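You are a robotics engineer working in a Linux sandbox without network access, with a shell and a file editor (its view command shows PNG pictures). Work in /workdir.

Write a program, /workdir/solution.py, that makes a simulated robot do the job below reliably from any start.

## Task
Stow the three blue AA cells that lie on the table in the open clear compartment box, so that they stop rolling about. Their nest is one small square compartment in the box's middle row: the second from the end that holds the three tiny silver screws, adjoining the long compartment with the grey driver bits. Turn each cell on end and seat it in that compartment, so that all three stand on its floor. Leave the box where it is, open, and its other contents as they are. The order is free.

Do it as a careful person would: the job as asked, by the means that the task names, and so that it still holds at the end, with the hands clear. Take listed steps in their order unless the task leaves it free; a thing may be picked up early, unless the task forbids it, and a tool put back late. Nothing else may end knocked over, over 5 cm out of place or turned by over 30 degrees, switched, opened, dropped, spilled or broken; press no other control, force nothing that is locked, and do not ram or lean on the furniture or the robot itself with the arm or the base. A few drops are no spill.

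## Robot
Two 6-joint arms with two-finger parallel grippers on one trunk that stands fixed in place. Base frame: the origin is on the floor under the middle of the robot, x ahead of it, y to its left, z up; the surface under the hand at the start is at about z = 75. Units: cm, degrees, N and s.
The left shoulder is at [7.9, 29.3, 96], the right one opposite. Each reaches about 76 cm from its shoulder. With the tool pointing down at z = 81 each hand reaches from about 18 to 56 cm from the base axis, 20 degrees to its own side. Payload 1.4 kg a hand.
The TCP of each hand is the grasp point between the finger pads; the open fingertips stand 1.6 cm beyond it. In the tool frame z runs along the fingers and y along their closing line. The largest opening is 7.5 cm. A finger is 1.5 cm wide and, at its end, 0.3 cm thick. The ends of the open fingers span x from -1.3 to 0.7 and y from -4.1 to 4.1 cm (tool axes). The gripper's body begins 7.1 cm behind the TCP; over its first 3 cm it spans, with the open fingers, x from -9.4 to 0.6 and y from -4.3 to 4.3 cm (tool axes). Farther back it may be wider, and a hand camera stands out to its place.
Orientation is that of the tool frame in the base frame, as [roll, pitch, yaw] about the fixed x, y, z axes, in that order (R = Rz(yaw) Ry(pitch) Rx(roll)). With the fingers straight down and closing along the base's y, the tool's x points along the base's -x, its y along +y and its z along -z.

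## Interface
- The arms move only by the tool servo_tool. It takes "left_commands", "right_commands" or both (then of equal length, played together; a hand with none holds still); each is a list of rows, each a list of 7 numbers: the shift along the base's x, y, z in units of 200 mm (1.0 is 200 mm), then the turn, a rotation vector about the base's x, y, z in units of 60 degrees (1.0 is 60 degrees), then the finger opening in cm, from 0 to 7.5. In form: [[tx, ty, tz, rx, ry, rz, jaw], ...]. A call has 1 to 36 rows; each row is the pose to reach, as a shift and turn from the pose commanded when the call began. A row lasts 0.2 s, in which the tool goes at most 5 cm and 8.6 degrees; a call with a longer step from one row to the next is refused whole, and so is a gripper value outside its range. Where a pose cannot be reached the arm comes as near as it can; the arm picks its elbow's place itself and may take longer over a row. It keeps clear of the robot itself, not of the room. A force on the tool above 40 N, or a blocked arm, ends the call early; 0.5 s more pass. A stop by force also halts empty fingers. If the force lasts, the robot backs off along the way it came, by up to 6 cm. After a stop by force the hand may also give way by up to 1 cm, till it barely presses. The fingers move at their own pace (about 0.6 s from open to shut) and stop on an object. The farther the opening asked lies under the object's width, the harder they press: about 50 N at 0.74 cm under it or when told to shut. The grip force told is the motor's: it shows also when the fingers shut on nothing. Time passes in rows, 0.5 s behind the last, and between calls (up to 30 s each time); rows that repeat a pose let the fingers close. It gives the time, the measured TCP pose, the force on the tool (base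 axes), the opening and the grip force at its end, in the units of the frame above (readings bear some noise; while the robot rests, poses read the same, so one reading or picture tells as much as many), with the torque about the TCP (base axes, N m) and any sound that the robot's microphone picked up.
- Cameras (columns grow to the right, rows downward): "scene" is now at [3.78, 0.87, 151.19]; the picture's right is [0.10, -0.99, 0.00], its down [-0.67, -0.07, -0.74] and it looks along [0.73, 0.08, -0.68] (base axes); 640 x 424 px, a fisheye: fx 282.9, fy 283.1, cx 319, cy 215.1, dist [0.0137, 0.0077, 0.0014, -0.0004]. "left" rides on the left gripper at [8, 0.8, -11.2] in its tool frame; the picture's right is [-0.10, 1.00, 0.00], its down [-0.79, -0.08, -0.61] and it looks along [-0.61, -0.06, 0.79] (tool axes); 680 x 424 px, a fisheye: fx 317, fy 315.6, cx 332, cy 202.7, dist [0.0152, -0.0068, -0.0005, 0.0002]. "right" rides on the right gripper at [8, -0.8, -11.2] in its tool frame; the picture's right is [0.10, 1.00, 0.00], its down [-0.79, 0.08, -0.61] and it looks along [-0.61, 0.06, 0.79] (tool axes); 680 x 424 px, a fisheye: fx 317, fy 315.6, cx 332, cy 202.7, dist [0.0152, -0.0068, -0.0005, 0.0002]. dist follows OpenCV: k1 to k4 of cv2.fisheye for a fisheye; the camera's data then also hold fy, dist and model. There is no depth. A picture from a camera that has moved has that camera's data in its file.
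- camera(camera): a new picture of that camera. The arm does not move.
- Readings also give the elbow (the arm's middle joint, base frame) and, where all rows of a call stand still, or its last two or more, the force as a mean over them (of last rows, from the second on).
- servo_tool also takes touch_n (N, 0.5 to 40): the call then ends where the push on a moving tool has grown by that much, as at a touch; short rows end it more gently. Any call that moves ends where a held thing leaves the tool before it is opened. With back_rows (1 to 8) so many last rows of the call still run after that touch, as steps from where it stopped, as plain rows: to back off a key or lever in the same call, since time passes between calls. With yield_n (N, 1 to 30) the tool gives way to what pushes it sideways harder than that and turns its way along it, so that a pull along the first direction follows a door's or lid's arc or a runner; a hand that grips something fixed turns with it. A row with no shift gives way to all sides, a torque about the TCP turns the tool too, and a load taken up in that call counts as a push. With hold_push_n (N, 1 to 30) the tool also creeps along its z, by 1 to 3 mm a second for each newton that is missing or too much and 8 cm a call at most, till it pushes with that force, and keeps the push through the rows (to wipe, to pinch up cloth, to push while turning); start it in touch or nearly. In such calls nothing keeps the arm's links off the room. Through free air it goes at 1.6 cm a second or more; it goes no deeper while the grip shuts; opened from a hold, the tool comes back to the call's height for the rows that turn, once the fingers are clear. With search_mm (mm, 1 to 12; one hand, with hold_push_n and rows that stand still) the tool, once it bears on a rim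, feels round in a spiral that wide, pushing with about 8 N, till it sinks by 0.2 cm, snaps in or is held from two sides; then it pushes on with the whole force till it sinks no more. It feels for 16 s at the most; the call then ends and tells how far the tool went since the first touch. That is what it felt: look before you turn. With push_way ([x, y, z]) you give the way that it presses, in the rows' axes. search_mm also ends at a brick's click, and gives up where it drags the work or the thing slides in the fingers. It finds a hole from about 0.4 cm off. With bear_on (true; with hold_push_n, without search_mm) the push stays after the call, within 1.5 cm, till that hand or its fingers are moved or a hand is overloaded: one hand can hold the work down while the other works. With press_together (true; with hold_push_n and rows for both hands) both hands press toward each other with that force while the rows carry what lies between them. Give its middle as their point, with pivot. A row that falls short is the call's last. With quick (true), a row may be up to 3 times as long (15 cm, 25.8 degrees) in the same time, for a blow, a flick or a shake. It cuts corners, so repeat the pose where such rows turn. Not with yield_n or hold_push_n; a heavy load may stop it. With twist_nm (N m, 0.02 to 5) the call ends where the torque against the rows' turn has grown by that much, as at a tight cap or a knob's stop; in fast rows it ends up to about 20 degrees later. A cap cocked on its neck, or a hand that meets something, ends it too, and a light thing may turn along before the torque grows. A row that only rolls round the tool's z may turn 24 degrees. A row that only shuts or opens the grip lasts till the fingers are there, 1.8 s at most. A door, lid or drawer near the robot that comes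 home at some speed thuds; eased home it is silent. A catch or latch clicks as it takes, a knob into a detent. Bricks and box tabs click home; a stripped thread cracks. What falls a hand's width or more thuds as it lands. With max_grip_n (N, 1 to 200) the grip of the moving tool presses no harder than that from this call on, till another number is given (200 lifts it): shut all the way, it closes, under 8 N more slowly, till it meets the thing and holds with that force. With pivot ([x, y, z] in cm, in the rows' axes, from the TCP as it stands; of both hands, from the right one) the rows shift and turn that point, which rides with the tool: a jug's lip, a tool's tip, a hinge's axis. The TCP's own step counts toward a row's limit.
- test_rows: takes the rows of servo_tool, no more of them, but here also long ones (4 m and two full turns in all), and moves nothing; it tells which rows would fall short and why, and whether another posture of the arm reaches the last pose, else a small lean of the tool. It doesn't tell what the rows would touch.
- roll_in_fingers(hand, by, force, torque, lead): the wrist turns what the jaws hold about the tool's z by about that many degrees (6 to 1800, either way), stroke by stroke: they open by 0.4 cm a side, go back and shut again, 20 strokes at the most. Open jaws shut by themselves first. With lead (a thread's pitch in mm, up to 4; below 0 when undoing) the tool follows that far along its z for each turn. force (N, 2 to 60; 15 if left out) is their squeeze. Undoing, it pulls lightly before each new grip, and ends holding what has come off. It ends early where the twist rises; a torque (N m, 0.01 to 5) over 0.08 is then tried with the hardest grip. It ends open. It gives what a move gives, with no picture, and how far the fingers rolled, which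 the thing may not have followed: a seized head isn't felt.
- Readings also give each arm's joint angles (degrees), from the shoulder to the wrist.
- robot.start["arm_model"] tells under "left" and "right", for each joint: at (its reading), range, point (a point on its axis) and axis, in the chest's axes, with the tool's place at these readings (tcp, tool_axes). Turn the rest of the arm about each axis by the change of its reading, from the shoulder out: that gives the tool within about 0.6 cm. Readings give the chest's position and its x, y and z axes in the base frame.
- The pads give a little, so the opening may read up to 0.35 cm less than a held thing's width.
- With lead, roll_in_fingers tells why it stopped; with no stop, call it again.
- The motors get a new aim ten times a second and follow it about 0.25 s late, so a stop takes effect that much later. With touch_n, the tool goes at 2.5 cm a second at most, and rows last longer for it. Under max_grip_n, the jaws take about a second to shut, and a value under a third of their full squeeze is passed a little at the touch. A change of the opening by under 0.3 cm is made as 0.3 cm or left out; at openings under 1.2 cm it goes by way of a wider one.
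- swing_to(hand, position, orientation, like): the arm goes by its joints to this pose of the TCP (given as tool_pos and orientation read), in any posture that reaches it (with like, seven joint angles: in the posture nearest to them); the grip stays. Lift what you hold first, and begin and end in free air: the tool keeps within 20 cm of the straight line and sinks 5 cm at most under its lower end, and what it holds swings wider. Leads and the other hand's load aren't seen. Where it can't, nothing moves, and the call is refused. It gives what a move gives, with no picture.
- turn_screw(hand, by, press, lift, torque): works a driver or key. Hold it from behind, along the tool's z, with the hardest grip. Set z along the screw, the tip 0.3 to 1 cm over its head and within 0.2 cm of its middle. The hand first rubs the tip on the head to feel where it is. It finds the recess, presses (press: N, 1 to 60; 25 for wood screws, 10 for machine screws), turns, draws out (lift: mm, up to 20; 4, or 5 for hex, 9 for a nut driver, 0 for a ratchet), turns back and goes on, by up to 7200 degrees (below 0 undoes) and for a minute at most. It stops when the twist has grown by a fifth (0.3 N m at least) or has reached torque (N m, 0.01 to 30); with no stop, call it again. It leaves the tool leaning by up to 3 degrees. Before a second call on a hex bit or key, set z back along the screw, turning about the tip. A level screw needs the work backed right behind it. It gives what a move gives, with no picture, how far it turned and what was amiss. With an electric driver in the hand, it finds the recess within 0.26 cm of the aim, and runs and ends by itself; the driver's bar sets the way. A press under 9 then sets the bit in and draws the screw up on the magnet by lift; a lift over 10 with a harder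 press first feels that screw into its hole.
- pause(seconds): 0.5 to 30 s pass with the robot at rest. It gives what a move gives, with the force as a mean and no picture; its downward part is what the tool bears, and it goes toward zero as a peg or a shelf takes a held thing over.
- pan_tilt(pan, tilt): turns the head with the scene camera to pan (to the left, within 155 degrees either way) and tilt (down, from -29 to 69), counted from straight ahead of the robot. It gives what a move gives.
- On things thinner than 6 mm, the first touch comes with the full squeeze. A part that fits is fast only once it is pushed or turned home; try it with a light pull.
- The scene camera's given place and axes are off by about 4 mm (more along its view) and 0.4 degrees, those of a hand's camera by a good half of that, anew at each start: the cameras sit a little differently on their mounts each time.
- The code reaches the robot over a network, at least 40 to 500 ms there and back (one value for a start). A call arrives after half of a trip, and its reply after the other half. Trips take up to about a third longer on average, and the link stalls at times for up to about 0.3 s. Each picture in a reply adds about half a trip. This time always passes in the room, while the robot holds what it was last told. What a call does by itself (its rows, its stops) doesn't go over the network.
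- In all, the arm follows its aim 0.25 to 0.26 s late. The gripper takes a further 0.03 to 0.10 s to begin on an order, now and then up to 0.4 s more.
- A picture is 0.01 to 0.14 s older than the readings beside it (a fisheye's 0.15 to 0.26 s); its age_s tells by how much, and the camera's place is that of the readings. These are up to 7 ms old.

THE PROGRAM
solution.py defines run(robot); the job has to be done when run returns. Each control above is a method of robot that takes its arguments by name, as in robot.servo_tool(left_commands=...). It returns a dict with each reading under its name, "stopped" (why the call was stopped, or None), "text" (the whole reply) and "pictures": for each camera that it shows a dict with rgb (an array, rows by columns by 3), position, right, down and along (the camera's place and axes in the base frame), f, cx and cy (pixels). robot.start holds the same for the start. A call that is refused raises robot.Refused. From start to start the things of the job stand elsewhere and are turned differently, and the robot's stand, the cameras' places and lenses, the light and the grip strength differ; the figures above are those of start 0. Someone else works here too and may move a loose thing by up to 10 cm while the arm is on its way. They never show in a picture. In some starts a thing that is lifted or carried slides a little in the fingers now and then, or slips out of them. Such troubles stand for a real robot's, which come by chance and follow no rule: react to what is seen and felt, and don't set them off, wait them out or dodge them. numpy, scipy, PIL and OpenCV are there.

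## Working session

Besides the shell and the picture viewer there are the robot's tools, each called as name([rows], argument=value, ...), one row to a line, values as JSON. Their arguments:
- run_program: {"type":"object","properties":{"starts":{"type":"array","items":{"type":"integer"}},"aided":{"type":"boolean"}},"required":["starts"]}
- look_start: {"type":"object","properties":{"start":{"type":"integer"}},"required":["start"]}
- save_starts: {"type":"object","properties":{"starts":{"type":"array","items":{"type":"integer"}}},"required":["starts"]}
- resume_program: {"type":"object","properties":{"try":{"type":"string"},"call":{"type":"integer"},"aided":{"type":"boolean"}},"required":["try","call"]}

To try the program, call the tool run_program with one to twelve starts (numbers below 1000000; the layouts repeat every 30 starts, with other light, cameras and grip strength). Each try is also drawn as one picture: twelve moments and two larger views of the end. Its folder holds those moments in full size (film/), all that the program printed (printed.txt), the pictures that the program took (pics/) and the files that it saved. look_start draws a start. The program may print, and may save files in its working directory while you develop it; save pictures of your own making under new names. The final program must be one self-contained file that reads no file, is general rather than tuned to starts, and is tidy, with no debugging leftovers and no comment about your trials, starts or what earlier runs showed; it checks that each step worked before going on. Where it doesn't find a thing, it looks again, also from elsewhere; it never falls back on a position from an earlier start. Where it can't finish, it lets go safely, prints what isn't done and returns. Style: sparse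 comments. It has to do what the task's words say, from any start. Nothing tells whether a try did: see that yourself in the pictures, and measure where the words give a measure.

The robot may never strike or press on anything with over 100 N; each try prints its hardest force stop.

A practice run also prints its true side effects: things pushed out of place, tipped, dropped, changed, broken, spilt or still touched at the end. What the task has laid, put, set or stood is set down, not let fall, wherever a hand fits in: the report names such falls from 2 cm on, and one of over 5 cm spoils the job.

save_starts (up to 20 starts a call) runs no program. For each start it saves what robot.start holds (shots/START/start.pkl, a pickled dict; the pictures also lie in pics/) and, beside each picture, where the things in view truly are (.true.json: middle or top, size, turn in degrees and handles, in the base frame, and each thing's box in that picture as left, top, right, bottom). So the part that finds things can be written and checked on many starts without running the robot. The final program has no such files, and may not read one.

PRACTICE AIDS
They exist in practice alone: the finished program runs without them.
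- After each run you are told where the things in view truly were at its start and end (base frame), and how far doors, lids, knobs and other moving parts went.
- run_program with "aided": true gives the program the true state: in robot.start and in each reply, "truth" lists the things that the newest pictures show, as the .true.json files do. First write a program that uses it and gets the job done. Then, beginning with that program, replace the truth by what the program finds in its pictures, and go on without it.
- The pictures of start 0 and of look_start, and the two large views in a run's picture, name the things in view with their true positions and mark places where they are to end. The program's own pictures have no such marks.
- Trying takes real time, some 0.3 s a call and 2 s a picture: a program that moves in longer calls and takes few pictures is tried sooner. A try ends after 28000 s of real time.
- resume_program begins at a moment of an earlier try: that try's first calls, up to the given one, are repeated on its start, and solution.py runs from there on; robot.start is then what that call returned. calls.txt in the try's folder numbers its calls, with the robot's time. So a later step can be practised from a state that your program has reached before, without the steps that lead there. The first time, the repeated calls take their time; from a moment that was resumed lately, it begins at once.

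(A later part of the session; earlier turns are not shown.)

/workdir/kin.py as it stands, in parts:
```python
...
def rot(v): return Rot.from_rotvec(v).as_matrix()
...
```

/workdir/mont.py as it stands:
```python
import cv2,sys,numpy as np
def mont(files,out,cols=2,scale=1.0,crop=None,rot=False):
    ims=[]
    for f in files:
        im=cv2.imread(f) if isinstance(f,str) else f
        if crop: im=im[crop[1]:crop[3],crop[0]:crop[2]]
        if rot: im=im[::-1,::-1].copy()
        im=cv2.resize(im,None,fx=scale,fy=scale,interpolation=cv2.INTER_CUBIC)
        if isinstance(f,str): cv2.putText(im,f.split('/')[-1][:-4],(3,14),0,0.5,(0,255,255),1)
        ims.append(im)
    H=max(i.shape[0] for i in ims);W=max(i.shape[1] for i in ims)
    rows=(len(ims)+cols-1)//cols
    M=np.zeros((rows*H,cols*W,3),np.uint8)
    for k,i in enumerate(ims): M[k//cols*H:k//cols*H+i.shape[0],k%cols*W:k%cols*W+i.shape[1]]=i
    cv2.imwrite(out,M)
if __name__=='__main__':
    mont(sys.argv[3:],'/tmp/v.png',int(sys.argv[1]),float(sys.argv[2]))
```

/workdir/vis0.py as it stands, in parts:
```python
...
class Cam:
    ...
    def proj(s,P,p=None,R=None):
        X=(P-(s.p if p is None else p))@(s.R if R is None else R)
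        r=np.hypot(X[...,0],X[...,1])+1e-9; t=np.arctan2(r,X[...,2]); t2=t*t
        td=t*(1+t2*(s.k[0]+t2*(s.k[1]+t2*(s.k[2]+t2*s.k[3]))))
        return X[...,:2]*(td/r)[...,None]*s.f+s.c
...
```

View /tmp/v.png

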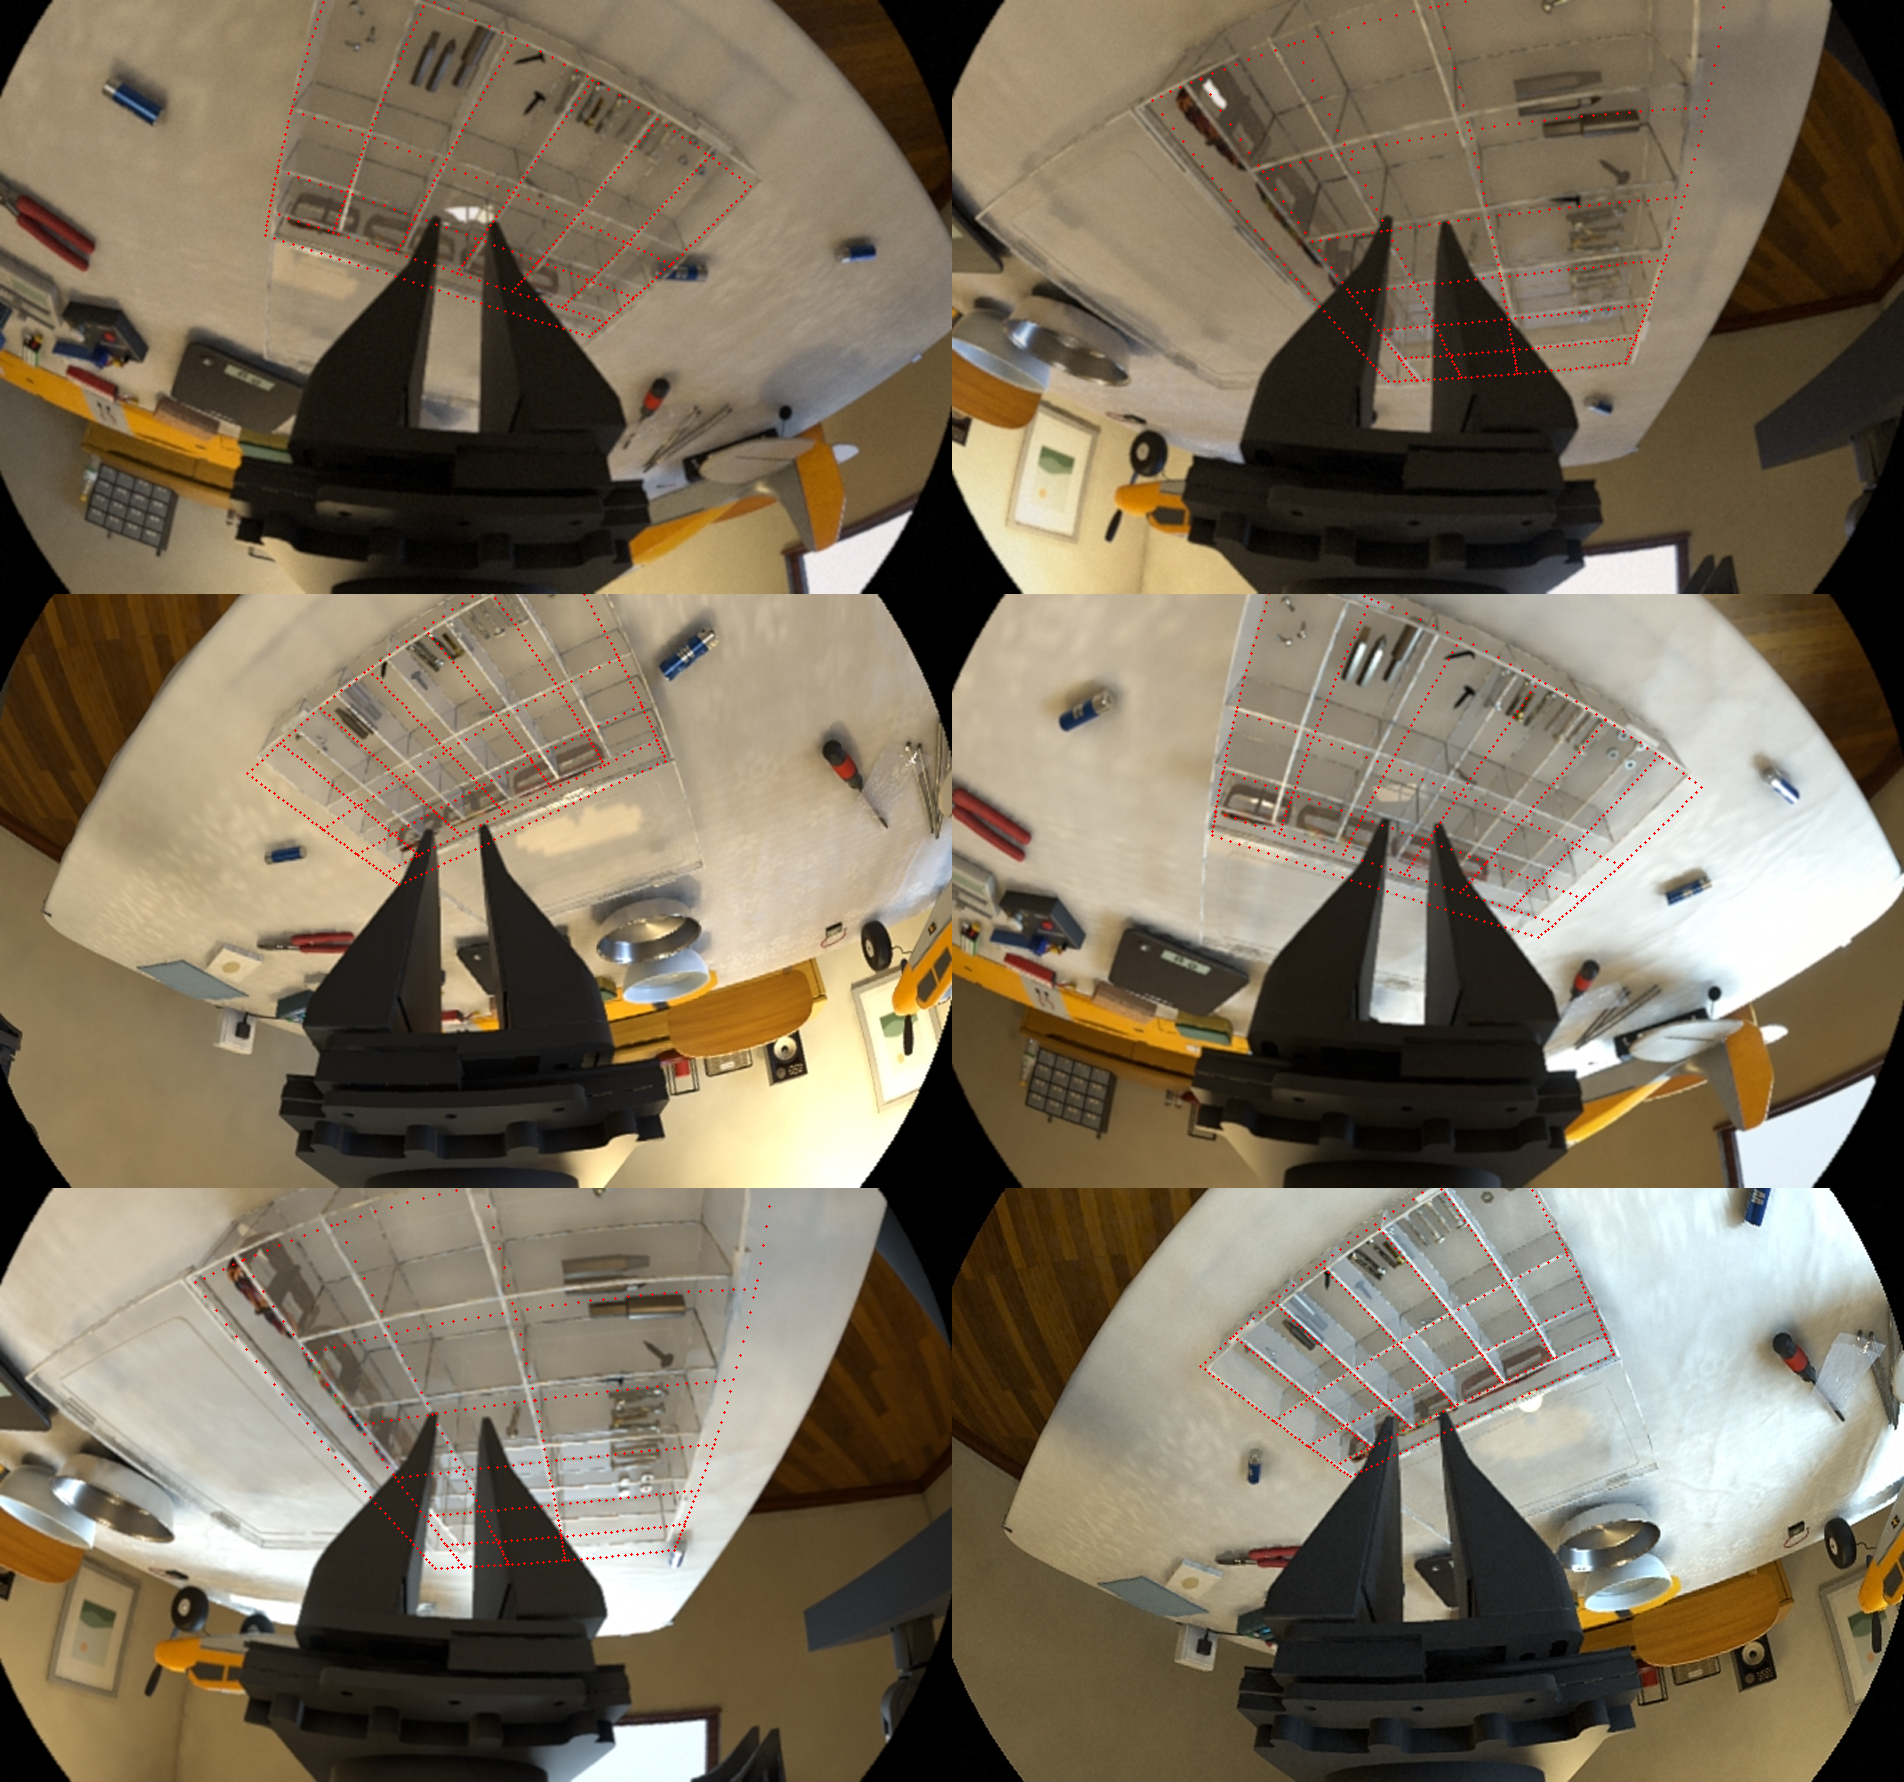

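```bash
cd /workdir; cat > vis1.py <<'E'
import numpy as np, cv2, pickle,time
from kin import *
from mont import mont
from vis0 import Cam
from scipy.ndimage import map_coordinates
def hess(rgb,sig=1.3):
    g=np.log(rgb.astype(np.float32).mean(2)+8)
    gs=cv2.GaussianBlur(g,(0,0),sig)
    H=np.dstack([cv2.Sobel(gs,-1,2,0,ksize=1),cv2.Sobel(gs,-1,1,1,ksize=1)/4,cv2.Sobel(gs,-1,0,2,ksize=1)])
    gray=cv2.GaussianBlur(rgb.astype(np.float32).mean(2),(0,0),1)
    ref=np.percentile(gray[:200,150:530],70)
    ok=cv2.erode((gray>0.5*ref).astype(np.uint8),np.ones((7,7),np.uint8))
    return H*ok[...,None]*sig**2,ok
def model(XS,YS,z=78.9,zi=78.9,step=0.4):
    P=[];D=[];I=[]
    for i,x in enumerate(XS):
        for y in np.arange(YS[0]+.3,YS[-1],step): P.append((x,y,z if i in(0,len(XS)-1) else zi));D.append((0,1,0));I.append(i)
    for i,y in enumerate(YS):
        for x in np.arange(XS[0]+.3,XS[-1] if abs(y)>12 else XS[-2],step): P.append((x,y,z if abs(y)>12 else zi));D.append((1,0,0));I.append(len(XS)+i)
    return np.array(P),np.array(D,float),np.array(I)
def look(H,uv,n):
    h=cv2.remap(H,uv[...,0].astype(np.float32),uv[...,1].astype(np.float32),cv2.INTER_LINEAR)
    return -(h[...,0]*n[...,0]**2+2*h[...,1]*n[...,0]*n[...,1]+h[...,2]*n[...,1]**2)
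def normals(c,P,D,p,R):
    uv=c.proj(P,p,R);t=c.proj(P+0.05*D,p,R)-uv;t/=np.linalg.norm(t,axis=1)[:,None]
    return uv,np.c_[-t[:,1],t[:,0]]
def jac(c,P,p,R):
    uv=c.proj(P,p,R);Jm=np.zeros((len(P),2,6))
    for i in range(3):
        e=np.eye(3)[i]
        Jm[:,:,i]=(c.proj(P,p+e*1e-3,R)-uv)/1e-3
        Jm[:,:,3+i]=(c.proj(P,p,rot(np.radians(e*1e-2))@R)-uv)/1e-2
    return Jm
def fit(c,P,D,p,R,rng=6,ret=False):
    H,ok=hess(c.rgb);H2,_=hess(c.rgb,2.0)
    uv,n=normals(c,P,D,p,R)
    v=(uv[:,0]>-20)&(uv[:,0]<700)&(uv[:,1]>-20)&(uv[:,1]<440)
    Q=P[v][::2];uv=uv[v][::2];n=n[v][::2];Jm=jac(c,Q,p,R)[:,:,3:]
    a=np.arange(-rng,rng+.1,0.6);G=np.array(np.meshgrid(a,a,a)).reshape(3,-1).T@R.T
    sc=np.clip(look(H2,uv+np.einsum('pij,gj->gpi',Jm,G),n[None]),-0.01,0.03).sum(1)
    best=None
    cand=[]
    for k in np.argsort(-sc)[:200]:
        if all(np.abs(G[k]-G[j]).max()>1.3 for j in cand): cand.append(k)
        if len(cand)>=5:break
    for k in cand:
        pp,RR=p.copy(),rot(np.radians(G[k]))@R
        for w in (7,5,4,3,2,2):
            uv,n=normals(c,P,D,pp,RR)
            s=np.arange(-w,w+.01,0.25)
            r=look(H,uv[:,None]+s[None,:,None]*n[:,None],n[:,None])
            j=(r*np.exp(-.5*(s/w)**2)).argmax(1);pk=r[np.arange(len(j)),j];d=s[j]
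            wt=np.clip(pk/0.03,0,1)*(pk>0.006)*(j>0)*(j<len(s)-1)
            A=np.einsum('pi,pij->pj',n,jac(c,P,pp,RR));x=np.zeros(6)
            pr=np.r_[[1/1.0]*3,[1/5]*3]*2
            x0=np.r_[p-pp,Rot.from_matrix(R@RR.T).as_rotvec(degrees=True)]
            for it in range(4):
                W=wt/(1+((d-A@x)/(0.3*w))**2)**2 if it else wt
                x=np.linalg.solve(A.T@(A*W[:,None])+np.diag(pr**2),A.T@(W*d)+pr**2*x0)
            pp=pp+x[:3];RR=rot(np.radians(x[3:]))@RR
        uv,n=normals(c,P,D,pp,RR)
        S=np.clip(look(H,uv[None],n[None]),-0.01,0.04).sum()
        if best is None or S>best[0]: best=(S,pp,RR,d-A@x,W,A,n)
    return best
if __name__=='__main__':
    XS=np.array([-8.92,-0.9,3.25,6.7,8.92]); YS=np.array([-13.12,-8.75,-4.37,0,4.37,8.75,13.12]);z=78.9;zi=78.9
    data=[(e,np.array(B)) for f,B in(('004_start0',[46.8,0,0]),('004_start2',[51.8,-5,0])) for e in pickle.load(open(f'runs/{f}/log.pkl','rb'))[1:]]
    data=[d for i,d in enumerate(data) if i%31 in (0,1,2,3,4,5,6,7,8,9,12,13,20,21,22,23)]
    init={}
    for outer in range(4):
        P,D,I=model(XS,YS,z,zi);N=np.zeros((14,14));b=np.zeros(14);t=time.time()
        for k,(e,B) in enumerate(data):
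            c=Cam(e[1]);p0,R0=init.get(k,(c.p,c.R))
            S,p,R,d,W,A,n=fit(c,P+B,D,p0,R0,6 if outer==0 else 0.6);init[k]=(p,R)
            JP=-A[:,:3];M=np.zeros((len(P),14))
            M[np.arange(len(P)),I]=np.where(I<5,JP[:,0],JP[:,1])
            out=np.isin(I,[0,4,5,11]);M[:,12]=JP[:,2]*out;M[:,13]=JP[:,2]*~out
            AW=A*W[:,None];K=np.linalg.solve(A.T@AW+1e-3*np.eye(6),AW.T@M);Mr=M-A@K
            N+=Mr.T@(Mr*W[:,None]);b+=Mr.T@(W*d)
            if outer==3: print(k,e[0],round(S,1),int(W.sum()),(p-c.p).round(2),Rot.from_matrix(R@c.R.T).as_rotvec(degrees=True).round(2),np.sqrt((W*d*d).sum()/W.sum()).round(2))
        pri=np.ones(14)*10;pri[[0,5,11,12]]=1e8
        x=np.linalg.solve(N+np.diag(pri),b);XS+=x[:5];YS+=x[5:12];z+=x[12];zi+=x[13]
        print(XS.round(3),YS.round(3),round(z,3),round(zi,3),time.time()-t)
E
python3 vis1.py
```

```text
[-8.92  -0.906  3.278  6.73   9.033] [-13.12   -8.732  -4.362  -0.      4.367   8.741  13.12 ] 78.9 78.907 4.914013385772705
[-8.92  -0.909  3.298  6.753  9.132] [-1.312e+01 -8.719e+00 -4.356e+00 -2.000e-03  4.363e+00  8.734e+00
  1.312e+01] 78.9 78.907 1.1482412815093994
[-8.92  -0.911  3.313  6.772  9.199] [-1.312e+01 -8.714e+00 -4.356e+00 -6.000e-03  4.357e+00  8.727e+00
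  1.312e+01] 78.9 78.896 1.1475305557250977
0 right 14.7 291 [ 0.42  0.89 -0.16] [-0.46 -0.06 -2.94] 0.25
1 right 13.6 269 [ 0.34  0.86 -0.14] [-0.5  -0.12 -2.95] 0.26
2 right 14.8 279 [ 0.06  1.02 -0.12] [ 0.05 -0.22 -2.83] 0.26
3 right 12.7 222 [ 0.77  0.47 -0.24] [ 0.15 -0.76 -2.77] 0.28
4 right 12.2 193 [ 0.84  0.43 -0.18] [ 0.29 -0.49 -2.71] 0.32
5 right 12.1 224 [ 0.49  0.77 -0.24] [ 0.16 -0.31 -2.51] 0.28
6 right 10.7 175 [-0.68  0.87  0.27] [-1.19  0.64 -2.99] 0.32
7 right 11.5 203 [-0.68  0.88  0.17] [-1.15  0.49 -2.86] 0.29
8 right 13.6 267 [-0.94  0.1  -0.17] [-0.12 -2.63 -2.4 ] 0.24
9 right 15.8 292 [-0.36 -0.33 -0.28] [ 1.13 -2.47 -1.34] 0.28
10 right 13.5 278 [ 0.31  0.81 -0.18] [-0.43 -0.25 -2.86] 0.24
11 right 14.0 252 [ 0.44  0.83 -0.17] [ 0.2  -0.26 -2.54] 0.28
12 left 15.6 310 [-0.74 -0.06 -0.46] [-3.1  -1.77  1.74] 0.24
13 left 12.6 222 [-0.55 -0.07 -0.34] [-3.2  -1.39  1.75] 0.29
14 left 12.5 217 [-0.61 -0.08 -0.21] [-2.59 -1.6   1.42] 0.3
15 left 8.9 163 [-0.62 -0.01 -0.36] [-3.31 -1.15  2.23] 0.28
16 right 15.6 317 [-0.54  0.27 -0.08] [ 2.28 -1.82 -1.16] 0.22
17 right 15.4 296 [-0.6   0.23 -0.11] [ 2.36 -2.07 -1.12] 0.25
18 right 15.8 287 [-0.68  0.34 -0.05] [ 2.24 -2.17 -0.81] 0.26
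19 right 15.1 271 [-0.3   0.27  0.13] [ 2.43 -2.31 -0.9 ] 0.26
20 right 14.6 248 [-0.28  0.38  0.18] [ 2.38 -2.19 -0.83] 0.28
21 right 15.0 272 [-0.53  0.45 -0.03] [ 2.27 -2.3  -0.69] 0.27
22 right 13.0 189 [-0.86 -0.02  0.17] [ 1.59 -1.59 -0.97] 0.34
23 right 13.1 235 [-0.95 -0.05 -0.01] [ 1.67 -2.05 -1.04] 0.27
24 right 14.7 294 [-1.27 -0.49  0.19] [ 2.56 -2.29 -1.46] 0.22
25 right 16.4 309 [-1.05 -0.87 -0.08] [ 3.93 -1.38 -1.43] 0.26
26 right 15.6 313 [-0.59  0.23 -0.13] [ 2.43 -2.   -1.03] 0.23
27 right 16.5 297 [-0.5   0.43  0.03] [ 2.45 -2.15 -0.57] 0.26
28 left 15.0 302 [ 0.44  0.2  -0.21] [-0.88  0.56 -0.39] 0.23
29 left 10.8 171 [-0.5   0.19 -0.41] [-0.73 -0.56 -0.12] 0.33
30 left 10.2 205 [-0.45  0.06  0.11] [-0.26 -0.08 -0.42] 0.25
31 left 7.7 119 [ 0.5   0.24 -0.31] [-1.04  0.48 -0.  ] 0.34
[-8.92  -0.91   3.326  6.791  9.235] [-1.312e+01 -8.716e+00 -4.360e+00 -1.200e-02  4.350e+00  8.718e+00
  1.312e+01] 78.9 78.873 1.140707015991211
```

```bash
cd /workdir; cat > cal.py <<'E'
from vis1 import *
from scipy.optimize import least_squares
np.set_printoptions(suppress=True,linewidth=170,precision=2)
XS=np.array([-8.92,-0.9,3.31,6.77,9.2]); YS=np.array([-13.12,-8.72,-4.36,0,4.36,8.72,13.12])
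P,D,I=model(XS,YS);P=P[I!=4];D=D[I!=4]
for f,B,s in(('004_start0',[46.8,0,0],0),('004_start2',[51.8,-5,0],2)):
    st=pickle.load(open(f'shots/{s}/start.pkl','rb'));log=pickle.load(open(f'runs/{f}/log.pkl','rb'))
    for h in ('right','left'):
        k=Kin(st,h);obs=[]
        for i,e in enumerate(log):
            if e[0]!=h: continue
            c=Cam(e[1]);S,p,R,d,W,A,n=fit(c,P+B,D,c.p,c.R)
            if S<6.5: continue
            q=np.array(e[2][h+'_joint angles'])[J]
            tp=np.array(e[2][h+'_tool_pos']);tR=Rot.from_euler('xyz',e[2][h+'_orientation'],degrees=True).as_matrix()
            dR=R@c.R.T;dp=p+dR@(tp-c.p)-tp
            obs.append((q,c.p,c.R,p,R,tp,tR))
            print(s,h,i,'%5.1f'%S,q,'tcp',dp,'rot',Rot.from_matrix(dR).as_rotvec(degrees=True),'tool',Rot.from_matrix(tR.T@dR@tR).as_rotvec(degrees=True), dp@tR)
        def res(x,sag):
            r=[]
            for q,cp,cR,p,R,tp,tR in obs:
                _,_,ax,pt=k.fk(q,True)
                tau=np.einsum('ij,ij->i',np.cross(0.5*(pt[5]+tp)-pt,[0,0,-1]),ax)/40
                dq=np.radians(x[:6]+(x[12:18]*tau if sag else 0))
                dp=dq@np.cross(ax,cp-pt)+tR@x[6:9];dr=np.degrees(dq@ax)+tR@x[9:12]
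                r+=list((cp+dp-p)/0.05)+list((dr-Rot.from_matrix(R@cR.T).as_rotvec(degrees=True))/0.15)
            return np.r_[r,x[:6]/3,x[6:9]/0.2,x[9:12]/(0.25 if sag<2 else 3),x[12:]/2]
        for sag in (0,1,2):
            o=least_squares(res,np.zeros(18),args=(sag,),loss='soft_l1');r=o.fun[:-18].reshape(-1,6)*np.r_[[.05]*3,[.15]*3]
            print(sag,o.x,'rms',np.sqrt((r**2).mean(0)))
        if h=='right': print(r)
E
python3 cal.py
```

```text
0 right 1  13.1 [34.4 39.  57.2 73.3 92.2 14.1] tcp [ 0.57  0.35 -0.19] rot [-0.45 -0.35 -2.94] tool [ 1.08 -0.2   2.79] [-0.6   0.13  0.31]
0 right 2  12.6 [34.5 39.5 68.8 60.9 92.2 14.1] tcp [ 0.5   0.32 -0.15] rot [-0.56 -0.45 -2.96] tool [ 1.23 -0.26  2.77] [-0.54  0.12  0.25]
0 right 3  13.7 [29.7 40.3 75.5 43.8 93.3  9.5] tcp [ 0.29  0.51 -0.05] rot [ 0.01 -0.35 -2.88] tool [ 1.12 -0.34  2.65] [-0.4   0.38  0.21]
0 right 4  11.4 [ 30.5  43.9  69.4  53.2 105.2  48.6] tcp [ 0.67 -0.03 -0.07] rot [ 0.06 -1.09 -2.81] tool [ 0.57 -1.02  2.78] [-0.58  0.2   0.29]
0 right 5  10.9 [ 30.5  46.4  73.9  46.  105.2  48.7] tcp [ 0.7  -0.04 -0.03] rot [ 0.06 -0.78 -2.85] tool [ 0.69 -0.74  2.77] [-0.62  0.2   0.27]
0 right 6   9.8 [ 30.2  46.2  77.6  39.7 100.2  28.7] tcp [-0.43  0.3  -0.15] rot [ 0.13 -0.53 -2.49] tool [ 0.71 -0.5   2.4 ] [ 0.45  0.3  -0.  ]
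0 right 7   6.7 [ 28.   45.4  76.3  42.8  77.  -40.2] tcp [-0.09 -0.22 -0.01] rot [-0.19  2.31 -2.68] tool [-1.05  0.99  3.23] [ 0.22  0.01 -0.07]
0 right 8   9.9 [ 27.9  44.7  71.3  50.5  77.  -40.3] tcp [-0.22  0.45  0.25] rot [-2.02  0.81 -2.36] tool [0.7  2.14 2.28] [-0.4   0.36 -0.12]
0 right 9  11.3 [ 46.9  38.7  84.5  66.9 118.  -70.2] tcp [-0.12  0.09 -0.13] rot [ 0.01 -1.79 -2.36] tool [0.19 0.85 2.83] [-0.18  0.06  0.05]
0 right 10  13.5 [ 62.2  54.4  81.4  73.7 128.3 -47.2] tcp [ 0.13 -0.09 -0.35] rot [ 1.13 -2.83 -1.32] tool [1.1  0.44 3.1 ] [-0.16 -0.07  0.35]
0 right 11   8.6 [ 40.9  19.4 117.7  23.5  88.9  -4.4] tcp [-0.16  0.32  0.08] rot [-0.81 -0.24 -2.56] tool [1.55 0.43 2.17] [-0.14  0.34 -0.04]
0 right 12  10.5 [ 12.1  10.9 136.1  -1.5  70.1 -26.4] tcp [-1.28 -0.82  0.84] rot [-0.43  0.25 -3.56] tool [2.35 0.49 2.68] [ 0.62  0.31 -1.59]
0 right 13  12.7 [34.8 40.1 68.7 61.1 92.3 14.2] tcp [ 0.5   0.31 -0.16] rot [-0.51 -0.52 -2.91] tool [ 1.17 -0.33  2.75] [-0.54  0.11  0.26]
0 right 14  13.1 [30.2 43.5 76.5 42.  99.4 28.2] tcp [ 0.49  0.36 -0.1 ] rot [ 0.18 -0.41 -2.57] tool [ 0.72 -0.43  2.47] [-0.43  0.35  0.26]
0 right 15   9.0 [30.1 44.2 76.2 41.7 99.6 28.2] tcp [-0.6   0.38 -0.08] rot [ 0.18 -0.25 -2.42] tool [ 0.67 -0.27  2.34] [ 0.59  0.39 -0.13]
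0 right 16   9.2 [30.3 44.1 78.1 41.  99.6 28.3] tcp [-1.31  0.18 -0.14] rot [ 0.04 -0.44 -2.58] tool [ 0.81 -0.43  2.45] [ 1.28  0.19 -0.3 ]
0 right 17  12.8 [30.3 44.2 76.7 41.4 99.6 28.5] tcp [ 0.61  0.16 -0.12] rot [ 0.15 -0.43 -2.81] tool [ 0.83 -0.44  2.69] [-0.53  0.15  0.32]
0 right 18  13.1 [29.9 44.1 77.6 41.1 99.6 28.4] tcp [ 0.5   0.35 -0.14] rot [ 0.13 -0.38 -2.59] tool [ 0.75 -0.38  2.48] [-0.43  0.35  0.3 ]
0 right 19   8.1 [30.  44.1 77.  41.6 99.6 28.4] tcp [-1.69  0.27 -0.12] rot [-0.09  0.38 -2.26] tool [0.85 0.38 2.09] [ 1.63  0.27 -0.46]
0 right 20   9.0 [30.1 44.2 77.2 40.8 99.6 28.4] tcp [-0.45  0.24 -0.11] rot [ 0.21 -0.21 -2.51] tool [ 0.67 -0.23  2.43] [ 0.46  0.24 -0.05]
0 [-0.27  0.85  0.5  -1.6   1.03  2.33 -0.25  0.38 -0.72 -0.01  0.25 -0.04  0.    0.    0.    0.    0.    0.  ] rms [0.73 0.25 0.22 0.4  0.58 0.3 ]
1 [-0.1  -0.24  0.42 -1.22  1.6   2.48 -0.28  0.33 -0.43 -0.48  0.38 -0.04 -0.    0.75 -0.22  3.28  4.76 -0.03] rms [0.74 0.23 0.19 0.32 0.53 0.29]
2 [-0.09 -0.3   0.43 -1.23  1.66  3.53 -0.3   0.1  -0.42 -0.53  0.41 -1.09 -0.    0.79 -0.23  3.44  5.09 -0.02] rms [0.74 0.23 0.18 0.33 0.53 0.29]
[[-0.04 -0.01  0.06  0.04 -0.11  0.25]
 [-0.03 -0.05  0.02  0.15  0.01  0.27]
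 [-0.   -0.31  0.03 -0.19  0.43  0.13]
 [ 0.01  0.17  0.    0.13  0.17  0.26]
 [-0.11  0.13 -0.09  0.13 -0.13  0.3 ]
 [ 0.84 -0.04  0.04 -0.07  0.08 -0.17]
 [-0.35  0.19 -0.04 -1.18 -1.79  0.  ]
 [-0.02 -0.69 -0.54  0.6  -0.38 -0.28]
 [-0.26 -0.02  0.03 -0.01 -0.2   0.04]
 [-0.48  0.32 -0.03 -0.03  0.21 -0.42]
 [ 0.19 -0.21  0.03  0.44  0.22 -0.21]
 [ 1.12  0.48 -0.58 -0.02  1.15  0.83]
 [-0.01 -0.02  0.04  0.1   0.05  0.23]
 [-0.08 -0.11 -0.01 -0.12  0.05 -0.11]
 [ 0.98 -0.1  -0.06 -0.11 -0.11 -0.25]
 [ 1.73  0.06  0.03  0.    0.02 -0.09]
 [-0.2   0.04  0.02 -0.09  0.05  0.14]
 [-0.09 -0.11  0.02 -0.08 -0.02 -0.09]
 [ 1.99  0.01 -0.15  0.14 -0.78 -0.42]
 [ 0.83  0.02 -0.03 -0.15 -0.16 -0.17]]
0 left 21  14.4 [35.8 28.8 73.5 62.6 91.3  5.7] tcp [-0.34 -0.26  0.14] rot [-3.05 -1.91  1.79] tool [ 1.17 -3.19 -2.15] [ 0.13 -0.39 -0.17]
0 left 22  11.1 [35.9 31.1 87.8 45.6 91.3  5.8] tcp [-0.21 -0.27  0.19] rot [-3.18 -1.7   1.78] tool [ 1.36 -3.07 -2.21] [-0.01 -0.34 -0.19]
0 left 23  10.5 [ 27.8  26.3 103.3  29.5  77.4 -29.6] tcp [-0.31 -0.22  0.51] rot [-2.21 -1.99  1.58] tool [-1.2  -2.91 -1.18] [-0.24 -0.38 -0.45]
0 left 24   7.7 [42.9 35.9 81.8 62.2 89.8 12.9] tcp [-0.24 -0.4  -0.04] rot [-3.19 -1.51  2.18] tool [ 2.   -2.91 -2.17] [ 0.01 -0.47  0.04]
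0 left 25  12.5 [ 66.4  52.8  86.3  63.9 133.1 -59. ] tcp [-0.7  -0.44 -0.48] rot [-4.   -1.46  2.32] tool [-0.88 -1.87 -4.39] [-0.9  -0.18 -0.27]
0 left 26  10.6 [44.3 28.  94.1 48.9 92.9 13.5] tcp [-0.68 -0.6  -0.09] rot [-3.24 -2.42  1.87] tool [ 1.24 -3.71 -2.14] [ 0.29 -0.86  0.04]
0 left 27   9.9 [ 10.7   6.8 133.6  11.3  61.6 -41.3] tcp [-0.35  1.02  1.17] rot [-1.56 -1.87  0.25] tool [-0.79 -2.29  0.33] [ 0.07  0.22 -1.57]
0 left 30   8.8 [ 26.4   4.4 123.7  27.5  51.1 -54.6] tcp [-0.81  0.09  1.04] rot [-0.99 -1.73  1.58] tool [-2.34 -1.    0.09] [-0.67 -0.8  -0.81]
0 left 31   9.3 [ 26.4   4.4 123.7  27.5  51.1 -54.6] tcp [-0.91  0.12  1.1 ] rot [-0.83 -1.93  1.8 ] tool [-2.63 -0.84  0.07] [-0.68 -0.9  -0.87]
0 [ 0.11 -3.59  5.19 -5.48 -0.21  2.14 -0.13  0.03 -0.06  0.54  0.62 -0.04  0.    0.    0.    0.    0.    0.  ] rms [0.34 0.55 0.67 0.23 0.54 0.49]
1 [  0.64 -10.98   6.61  -4.36   0.73   2.63  -0.05   0.3   -0.     1.38  -0.28  -0.08  -0.     8.39  -3.87   4.06   7.06   0.06] rms [0.38 0.49 0.25 0.23 0.49 0.48]
2 [  0.7  -11.15   6.42  -4.34   0.88   1.07  -0.05  -0.02  -0.     1.54  -0.37  -1.69   0.     8.55  -3.5    3.56   7.13   0.06] rms [0.38 0.48 0.27 0.21 0.52 0.5 ]
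2 right 1  13.7 [26.2 45.9 44.6 78.8 90.9  6.1] tcp [-0.23  0.49  0.4 ] rot [ 2.16 -1.99 -1.13] tool [-1.11 -2.61  1.35] [-0.03  0.54 -0.39]
2 right 2  14.0 [26.3 44.6 61.  63.8 90.8  6.1] tcp [-0.21  0.44  0.4 ] rot [ 2.3  -2.24 -1.14] tool [-1.17 -2.89  1.36] [-0.02  0.49 -0.4 ]
2 right 3  13.9 [21.7 46.7 64.3 48.5 90.7  1.7] tcp [-0.37  0.49  0.56] rot [ 2.15 -2.37 -0.84] tool [-0.85 -2.96  1.21] [-0.03  0.58 -0.59]
2 right 4  13.0 [ 22.5  49.5  59.5  55.6 103.1  40.6] tcp [-0.06  0.42  0.44] rot [ 2.46 -2.54 -0.88] tool [-2.68 -1.56  1.9 ] [ 0.04  0.37 -0.48]
2 right 5  13.3 [ 22.5  51.   65.   48.3 103.1  40.6] tcp [-0.03  0.53  0.48] rot [ 2.39 -2.39 -0.8 ] tool [-2.6  -1.44  1.8 ] [ 0.03  0.49 -0.51]
2 right 6  14.9 [22.1 50.9 68.6 43.1 97.4 21. ] tcp [-0.21  0.62  0.47] rot [ 2.26 -2.39 -0.71] tool [-1.9  -2.38  1.43] [ 0.04  0.62 -0.52]
2 right 7  11.9 [ 20.3  52.3  63.5  50.4  75.2 -47.8] tcp [-0.48  0.11  0.62] rot [ 1.42 -1.75 -1.  ] tool [ 1.43 -1.93  0.56] [-0.16  0.49 -0.61]
2 right 8  11.6 [ 20.4  52.   58.1  58.   75.2 -47.8] tcp [-0.46  0.08  0.47] rot [ 1.58 -1.84 -0.98] tool [ 1.43 -2.14  0.51] [-0.08  0.47 -0.47]
2 right 9  12.3 [ 36.9  38.   85.2  61.5 119.1 -81.6] tcp [-0.56  0.13  0.29] rot [ 2.59 -1.54 -1.47] tool [ 1.56 -1.51  2.55] [-0.2   0.42 -0.44]
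2 right 10  14.3 [ 52.8  50.1  89.6  63.3 132.7 -57.9] tcp [-0.81  0.06 -0.27] rot [ 3.81 -1.65 -1.46] tool [ 1.17 -2.48  3.44] [-0.5   0.67 -0.16]
2 right 11   9.7 [ 29.5  21.5 114.4  25.2  85.  -15.1] tcp [-0.4   0.43  0.7 ] rot [ 2.39 -1.63 -0.39] tool [-0.36 -2.84  0.55] [-0.26  0.58 -0.66]
2 right 12  11.8 [  2.1  17.9 124.6   6.   64.5 -35.3] tcp [-1.7  -1.13  1.49] rot [ 0.41 -3.37 -1.31] tool [ 2.44 -2.68 -0.32] [ 0.59  0.39 -2.43]
2 right 13  14.3 [26.5 44.  62.2 63.5 90.9  6.2] tcp [-0.22  0.48  0.38] rot [ 2.35 -2.19 -1.04] tool [-1.25 -2.87  1.28] [-0.02  0.53 -0.38]
2 right 14  15.0 [22.3 49.  66.9 44.9 97.2 20.6] tcp [-0.22  0.64  0.51] rot [ 2.45 -2.3  -0.56] tool [-2.08 -2.32  1.36] [ 0.02  0.64 -0.55]
2 right 15  15.2 [22.  49.5 66.6 44.9 97.2 20.5] tcp [-0.26  0.64  0.49] rot [ 2.36 -2.35 -0.61] tool [-1.99 -2.37  1.38] [ 0.07  0.64 -0.54]
2 right 16  15.2 [22.3 49.3 69.  43.9 97.3 20.7] tcp [-0.17  0.45  0.45] rot [ 2.36 -2.34 -0.86] tool [-1.93 -2.35  1.59] [ 0.01  0.44 -0.48]
2 right 17  15.2 [22.4 49.4 67.5 44.3 97.3 20.9] tcp [-0.15  0.4   0.49] rot [ 2.39 -2.35 -0.87] tool [-1.93 -2.36  1.63] [-0.03  0.41 -0.51]
2 right 18  15.0 [21.9 49.4 68.  44.2 97.2 20.8] tcp [-0.21  0.65  0.48] rot [ 2.3  -2.38 -0.64] tool [-1.94 -2.38  1.38] [ 0.04  0.65 -0.52]
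2 right 19  15.3 [22.  49.4 67.6 44.5 97.2 20.8] tcp [-0.19  0.52  0.47] rot [ 2.3  -2.38 -0.76] tool [-1.91 -2.39  1.49] [ 0.02  0.52 -0.5 ]
2 right 20  15.0 [22.1 49.4 68.2 43.9 97.2 20.8] tcp [-0.18  0.53  0.47] rot [ 2.31 -2.37 -0.82] tool [-1.89 -2.38  1.55] [ 0.01  0.53 -0.5 ]
0 [ 0.08 -2.22  4.28 -4.8  -0.61  1.28  0.2   0.06 -0.54 -0.31 -0.06 -0.    0.    0.    0.    0.    0.    0.  ] rms [0.28 0.25 0.27 0.33 0.35 0.26]
1 [ 0.14 -4.    3.7  -4.84 -0.34  1.32  0.15  0.05 -0.5  -0.49  0.04 -0.    0.    1.36  1.19 -0.92  5.48  0.03] rms [0.29 0.24 0.22 0.16 0.28 0.22]
2 [ 0.14 -3.99  3.67 -4.82 -0.3   1.35  0.15  0.05 -0.49 -0.55  0.03 -0.03 -0.    1.34  1.25 -0.76  5.57  0.03] rms [0.28 0.24 0.22 0.16 0.29 0.22]
[[ 0.36  0.07  0.03  0.09 -0.16  0.14]
 [ 0.16  0.03  0.03 -0.07  0.12  0.13]
 [ 0.18 -0.08 -0.05  0.02  0.33  0.05]
 [ 0.06  0.29 -0.02 -0.12 -0.1   0.08]
 [-0.07  0.15 -0.04 -0.05 -0.26  0.01]
 [-0.   -0.06  0.05  0.03  0.01 -0.11]
 [ 0.38 -0.07 -0.11 -0.01  0.17  0.13]
 [ 0.45  0.02  0.04 -0.21  0.25  0.09]
 [-0.14 -0.04 -0.05  0.32 -0.4   0.09]
 [ 0.01 -0.06  0.47 -0.05  0.02 -0.22]
 [-0.41 -0.4  -0.26  0.09 -0.4  -0.45]
 [ 0.91  0.91 -0.79  0.52  1.02  0.74]
 [ 0.14  0.01  0.04 -0.11  0.07  0.04]
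 [ 0.   -0.03 -0.03 -0.13 -0.03 -0.22]
 [ 0.06 -0.05  0.01 -0.06  0.01 -0.18]
 [-0.05  0.09  0.05 -0.05 -0.03  0.04]
 [-0.06  0.13  0.01 -0.07  0.01  0.08]
 [-0.   -0.08  0.02 -0.    0.01 -0.16]
 [-0.02  0.03  0.04 -0.01  0.02 -0.04]
 [-0.04  0.    0.04 -0.01  0.01  0.02]]
2 left 21  13.6 [37.  52.6 32.4 79.9 91.5  7.1] tcp [ 0.31  0.   -0.2 ] rot [-0.88  0.55 -0.38] tool [1.1  0.04 0.1 ] [-0.21  0.16  0.26]
2 left 22  10.8 [37.2 49.6 58.8 57.8 91.5  7.2] tcp [-0.18  0.09 -0.14] rot [-0.91  1.79 -0.34] tool [ 1.71  1.11 -0.09] [ 0.23 -0.01  0.09]
2 left 23   9.5 [ 30.6  40.4  80.9  37.4  78.5 -27. ] tcp [-0.07 -0.02  0.1 ] rot [-0.59  0.24 -0.67] tool [ 0.73 -0.39  0.41] [-0.03 -0.08 -0.1 ]
2 left 24   7.3 [43.1 55.3 47.1 77.1 89.6 13.2] tcp [ 0.13  0.   -0.51] rot [-1.15 -0.7   0.19] tool [ 0.65 -1.18 -0.19] [-0.11  0.07  0.51]
2 left 26  11.1 [ 40.5  10.5 137.6 -21.1  93.8  99.2] tcp [0.03 0.18 0.04] rot [ 0.09  0.24 -0.59] tool [-0.3   0.48  0.3 ] [-0.17 -0.   -0.09]
2 left 27  14.7 [ -0.3  39.8 136.2 -71.2  26.2  80.4] tcp [-0.5   0.33  0.52] rot [ 0.04 -0.41 -0.89] tool [0.09 0.85 0.49] [ 0.33 -0.44 -0.57]
0 [-0.66 -0.12  0.47 -0.38 -1.38 -0.63  0.02 -0.18  0.03 -0.1  -0.07  0.05  0.    0.    0.    0.    0.    0.  ] rms [0.14 0.07 0.31 0.2  0.79 0.19]
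1 [-0.6  -2.07  1.62 -0.7  -1.07 -0.65  0.   -0.15  0.17  0.07  0.13  0.05  0.    1.43 -1.48  3.62 -1.03  0.16] rms [0.14 0.12 0.24 0.09 0.72 0.19]
2 [-0.62 -1.89  1.58 -0.77 -1.03  0.04  0.01 -0.01  0.16  0.11  0.21  0.76 -0.    1.26 -1.43  3.87 -0.94  0.11] rms [0.14 0.12 0.24 0.09 0.72 0.19]
```

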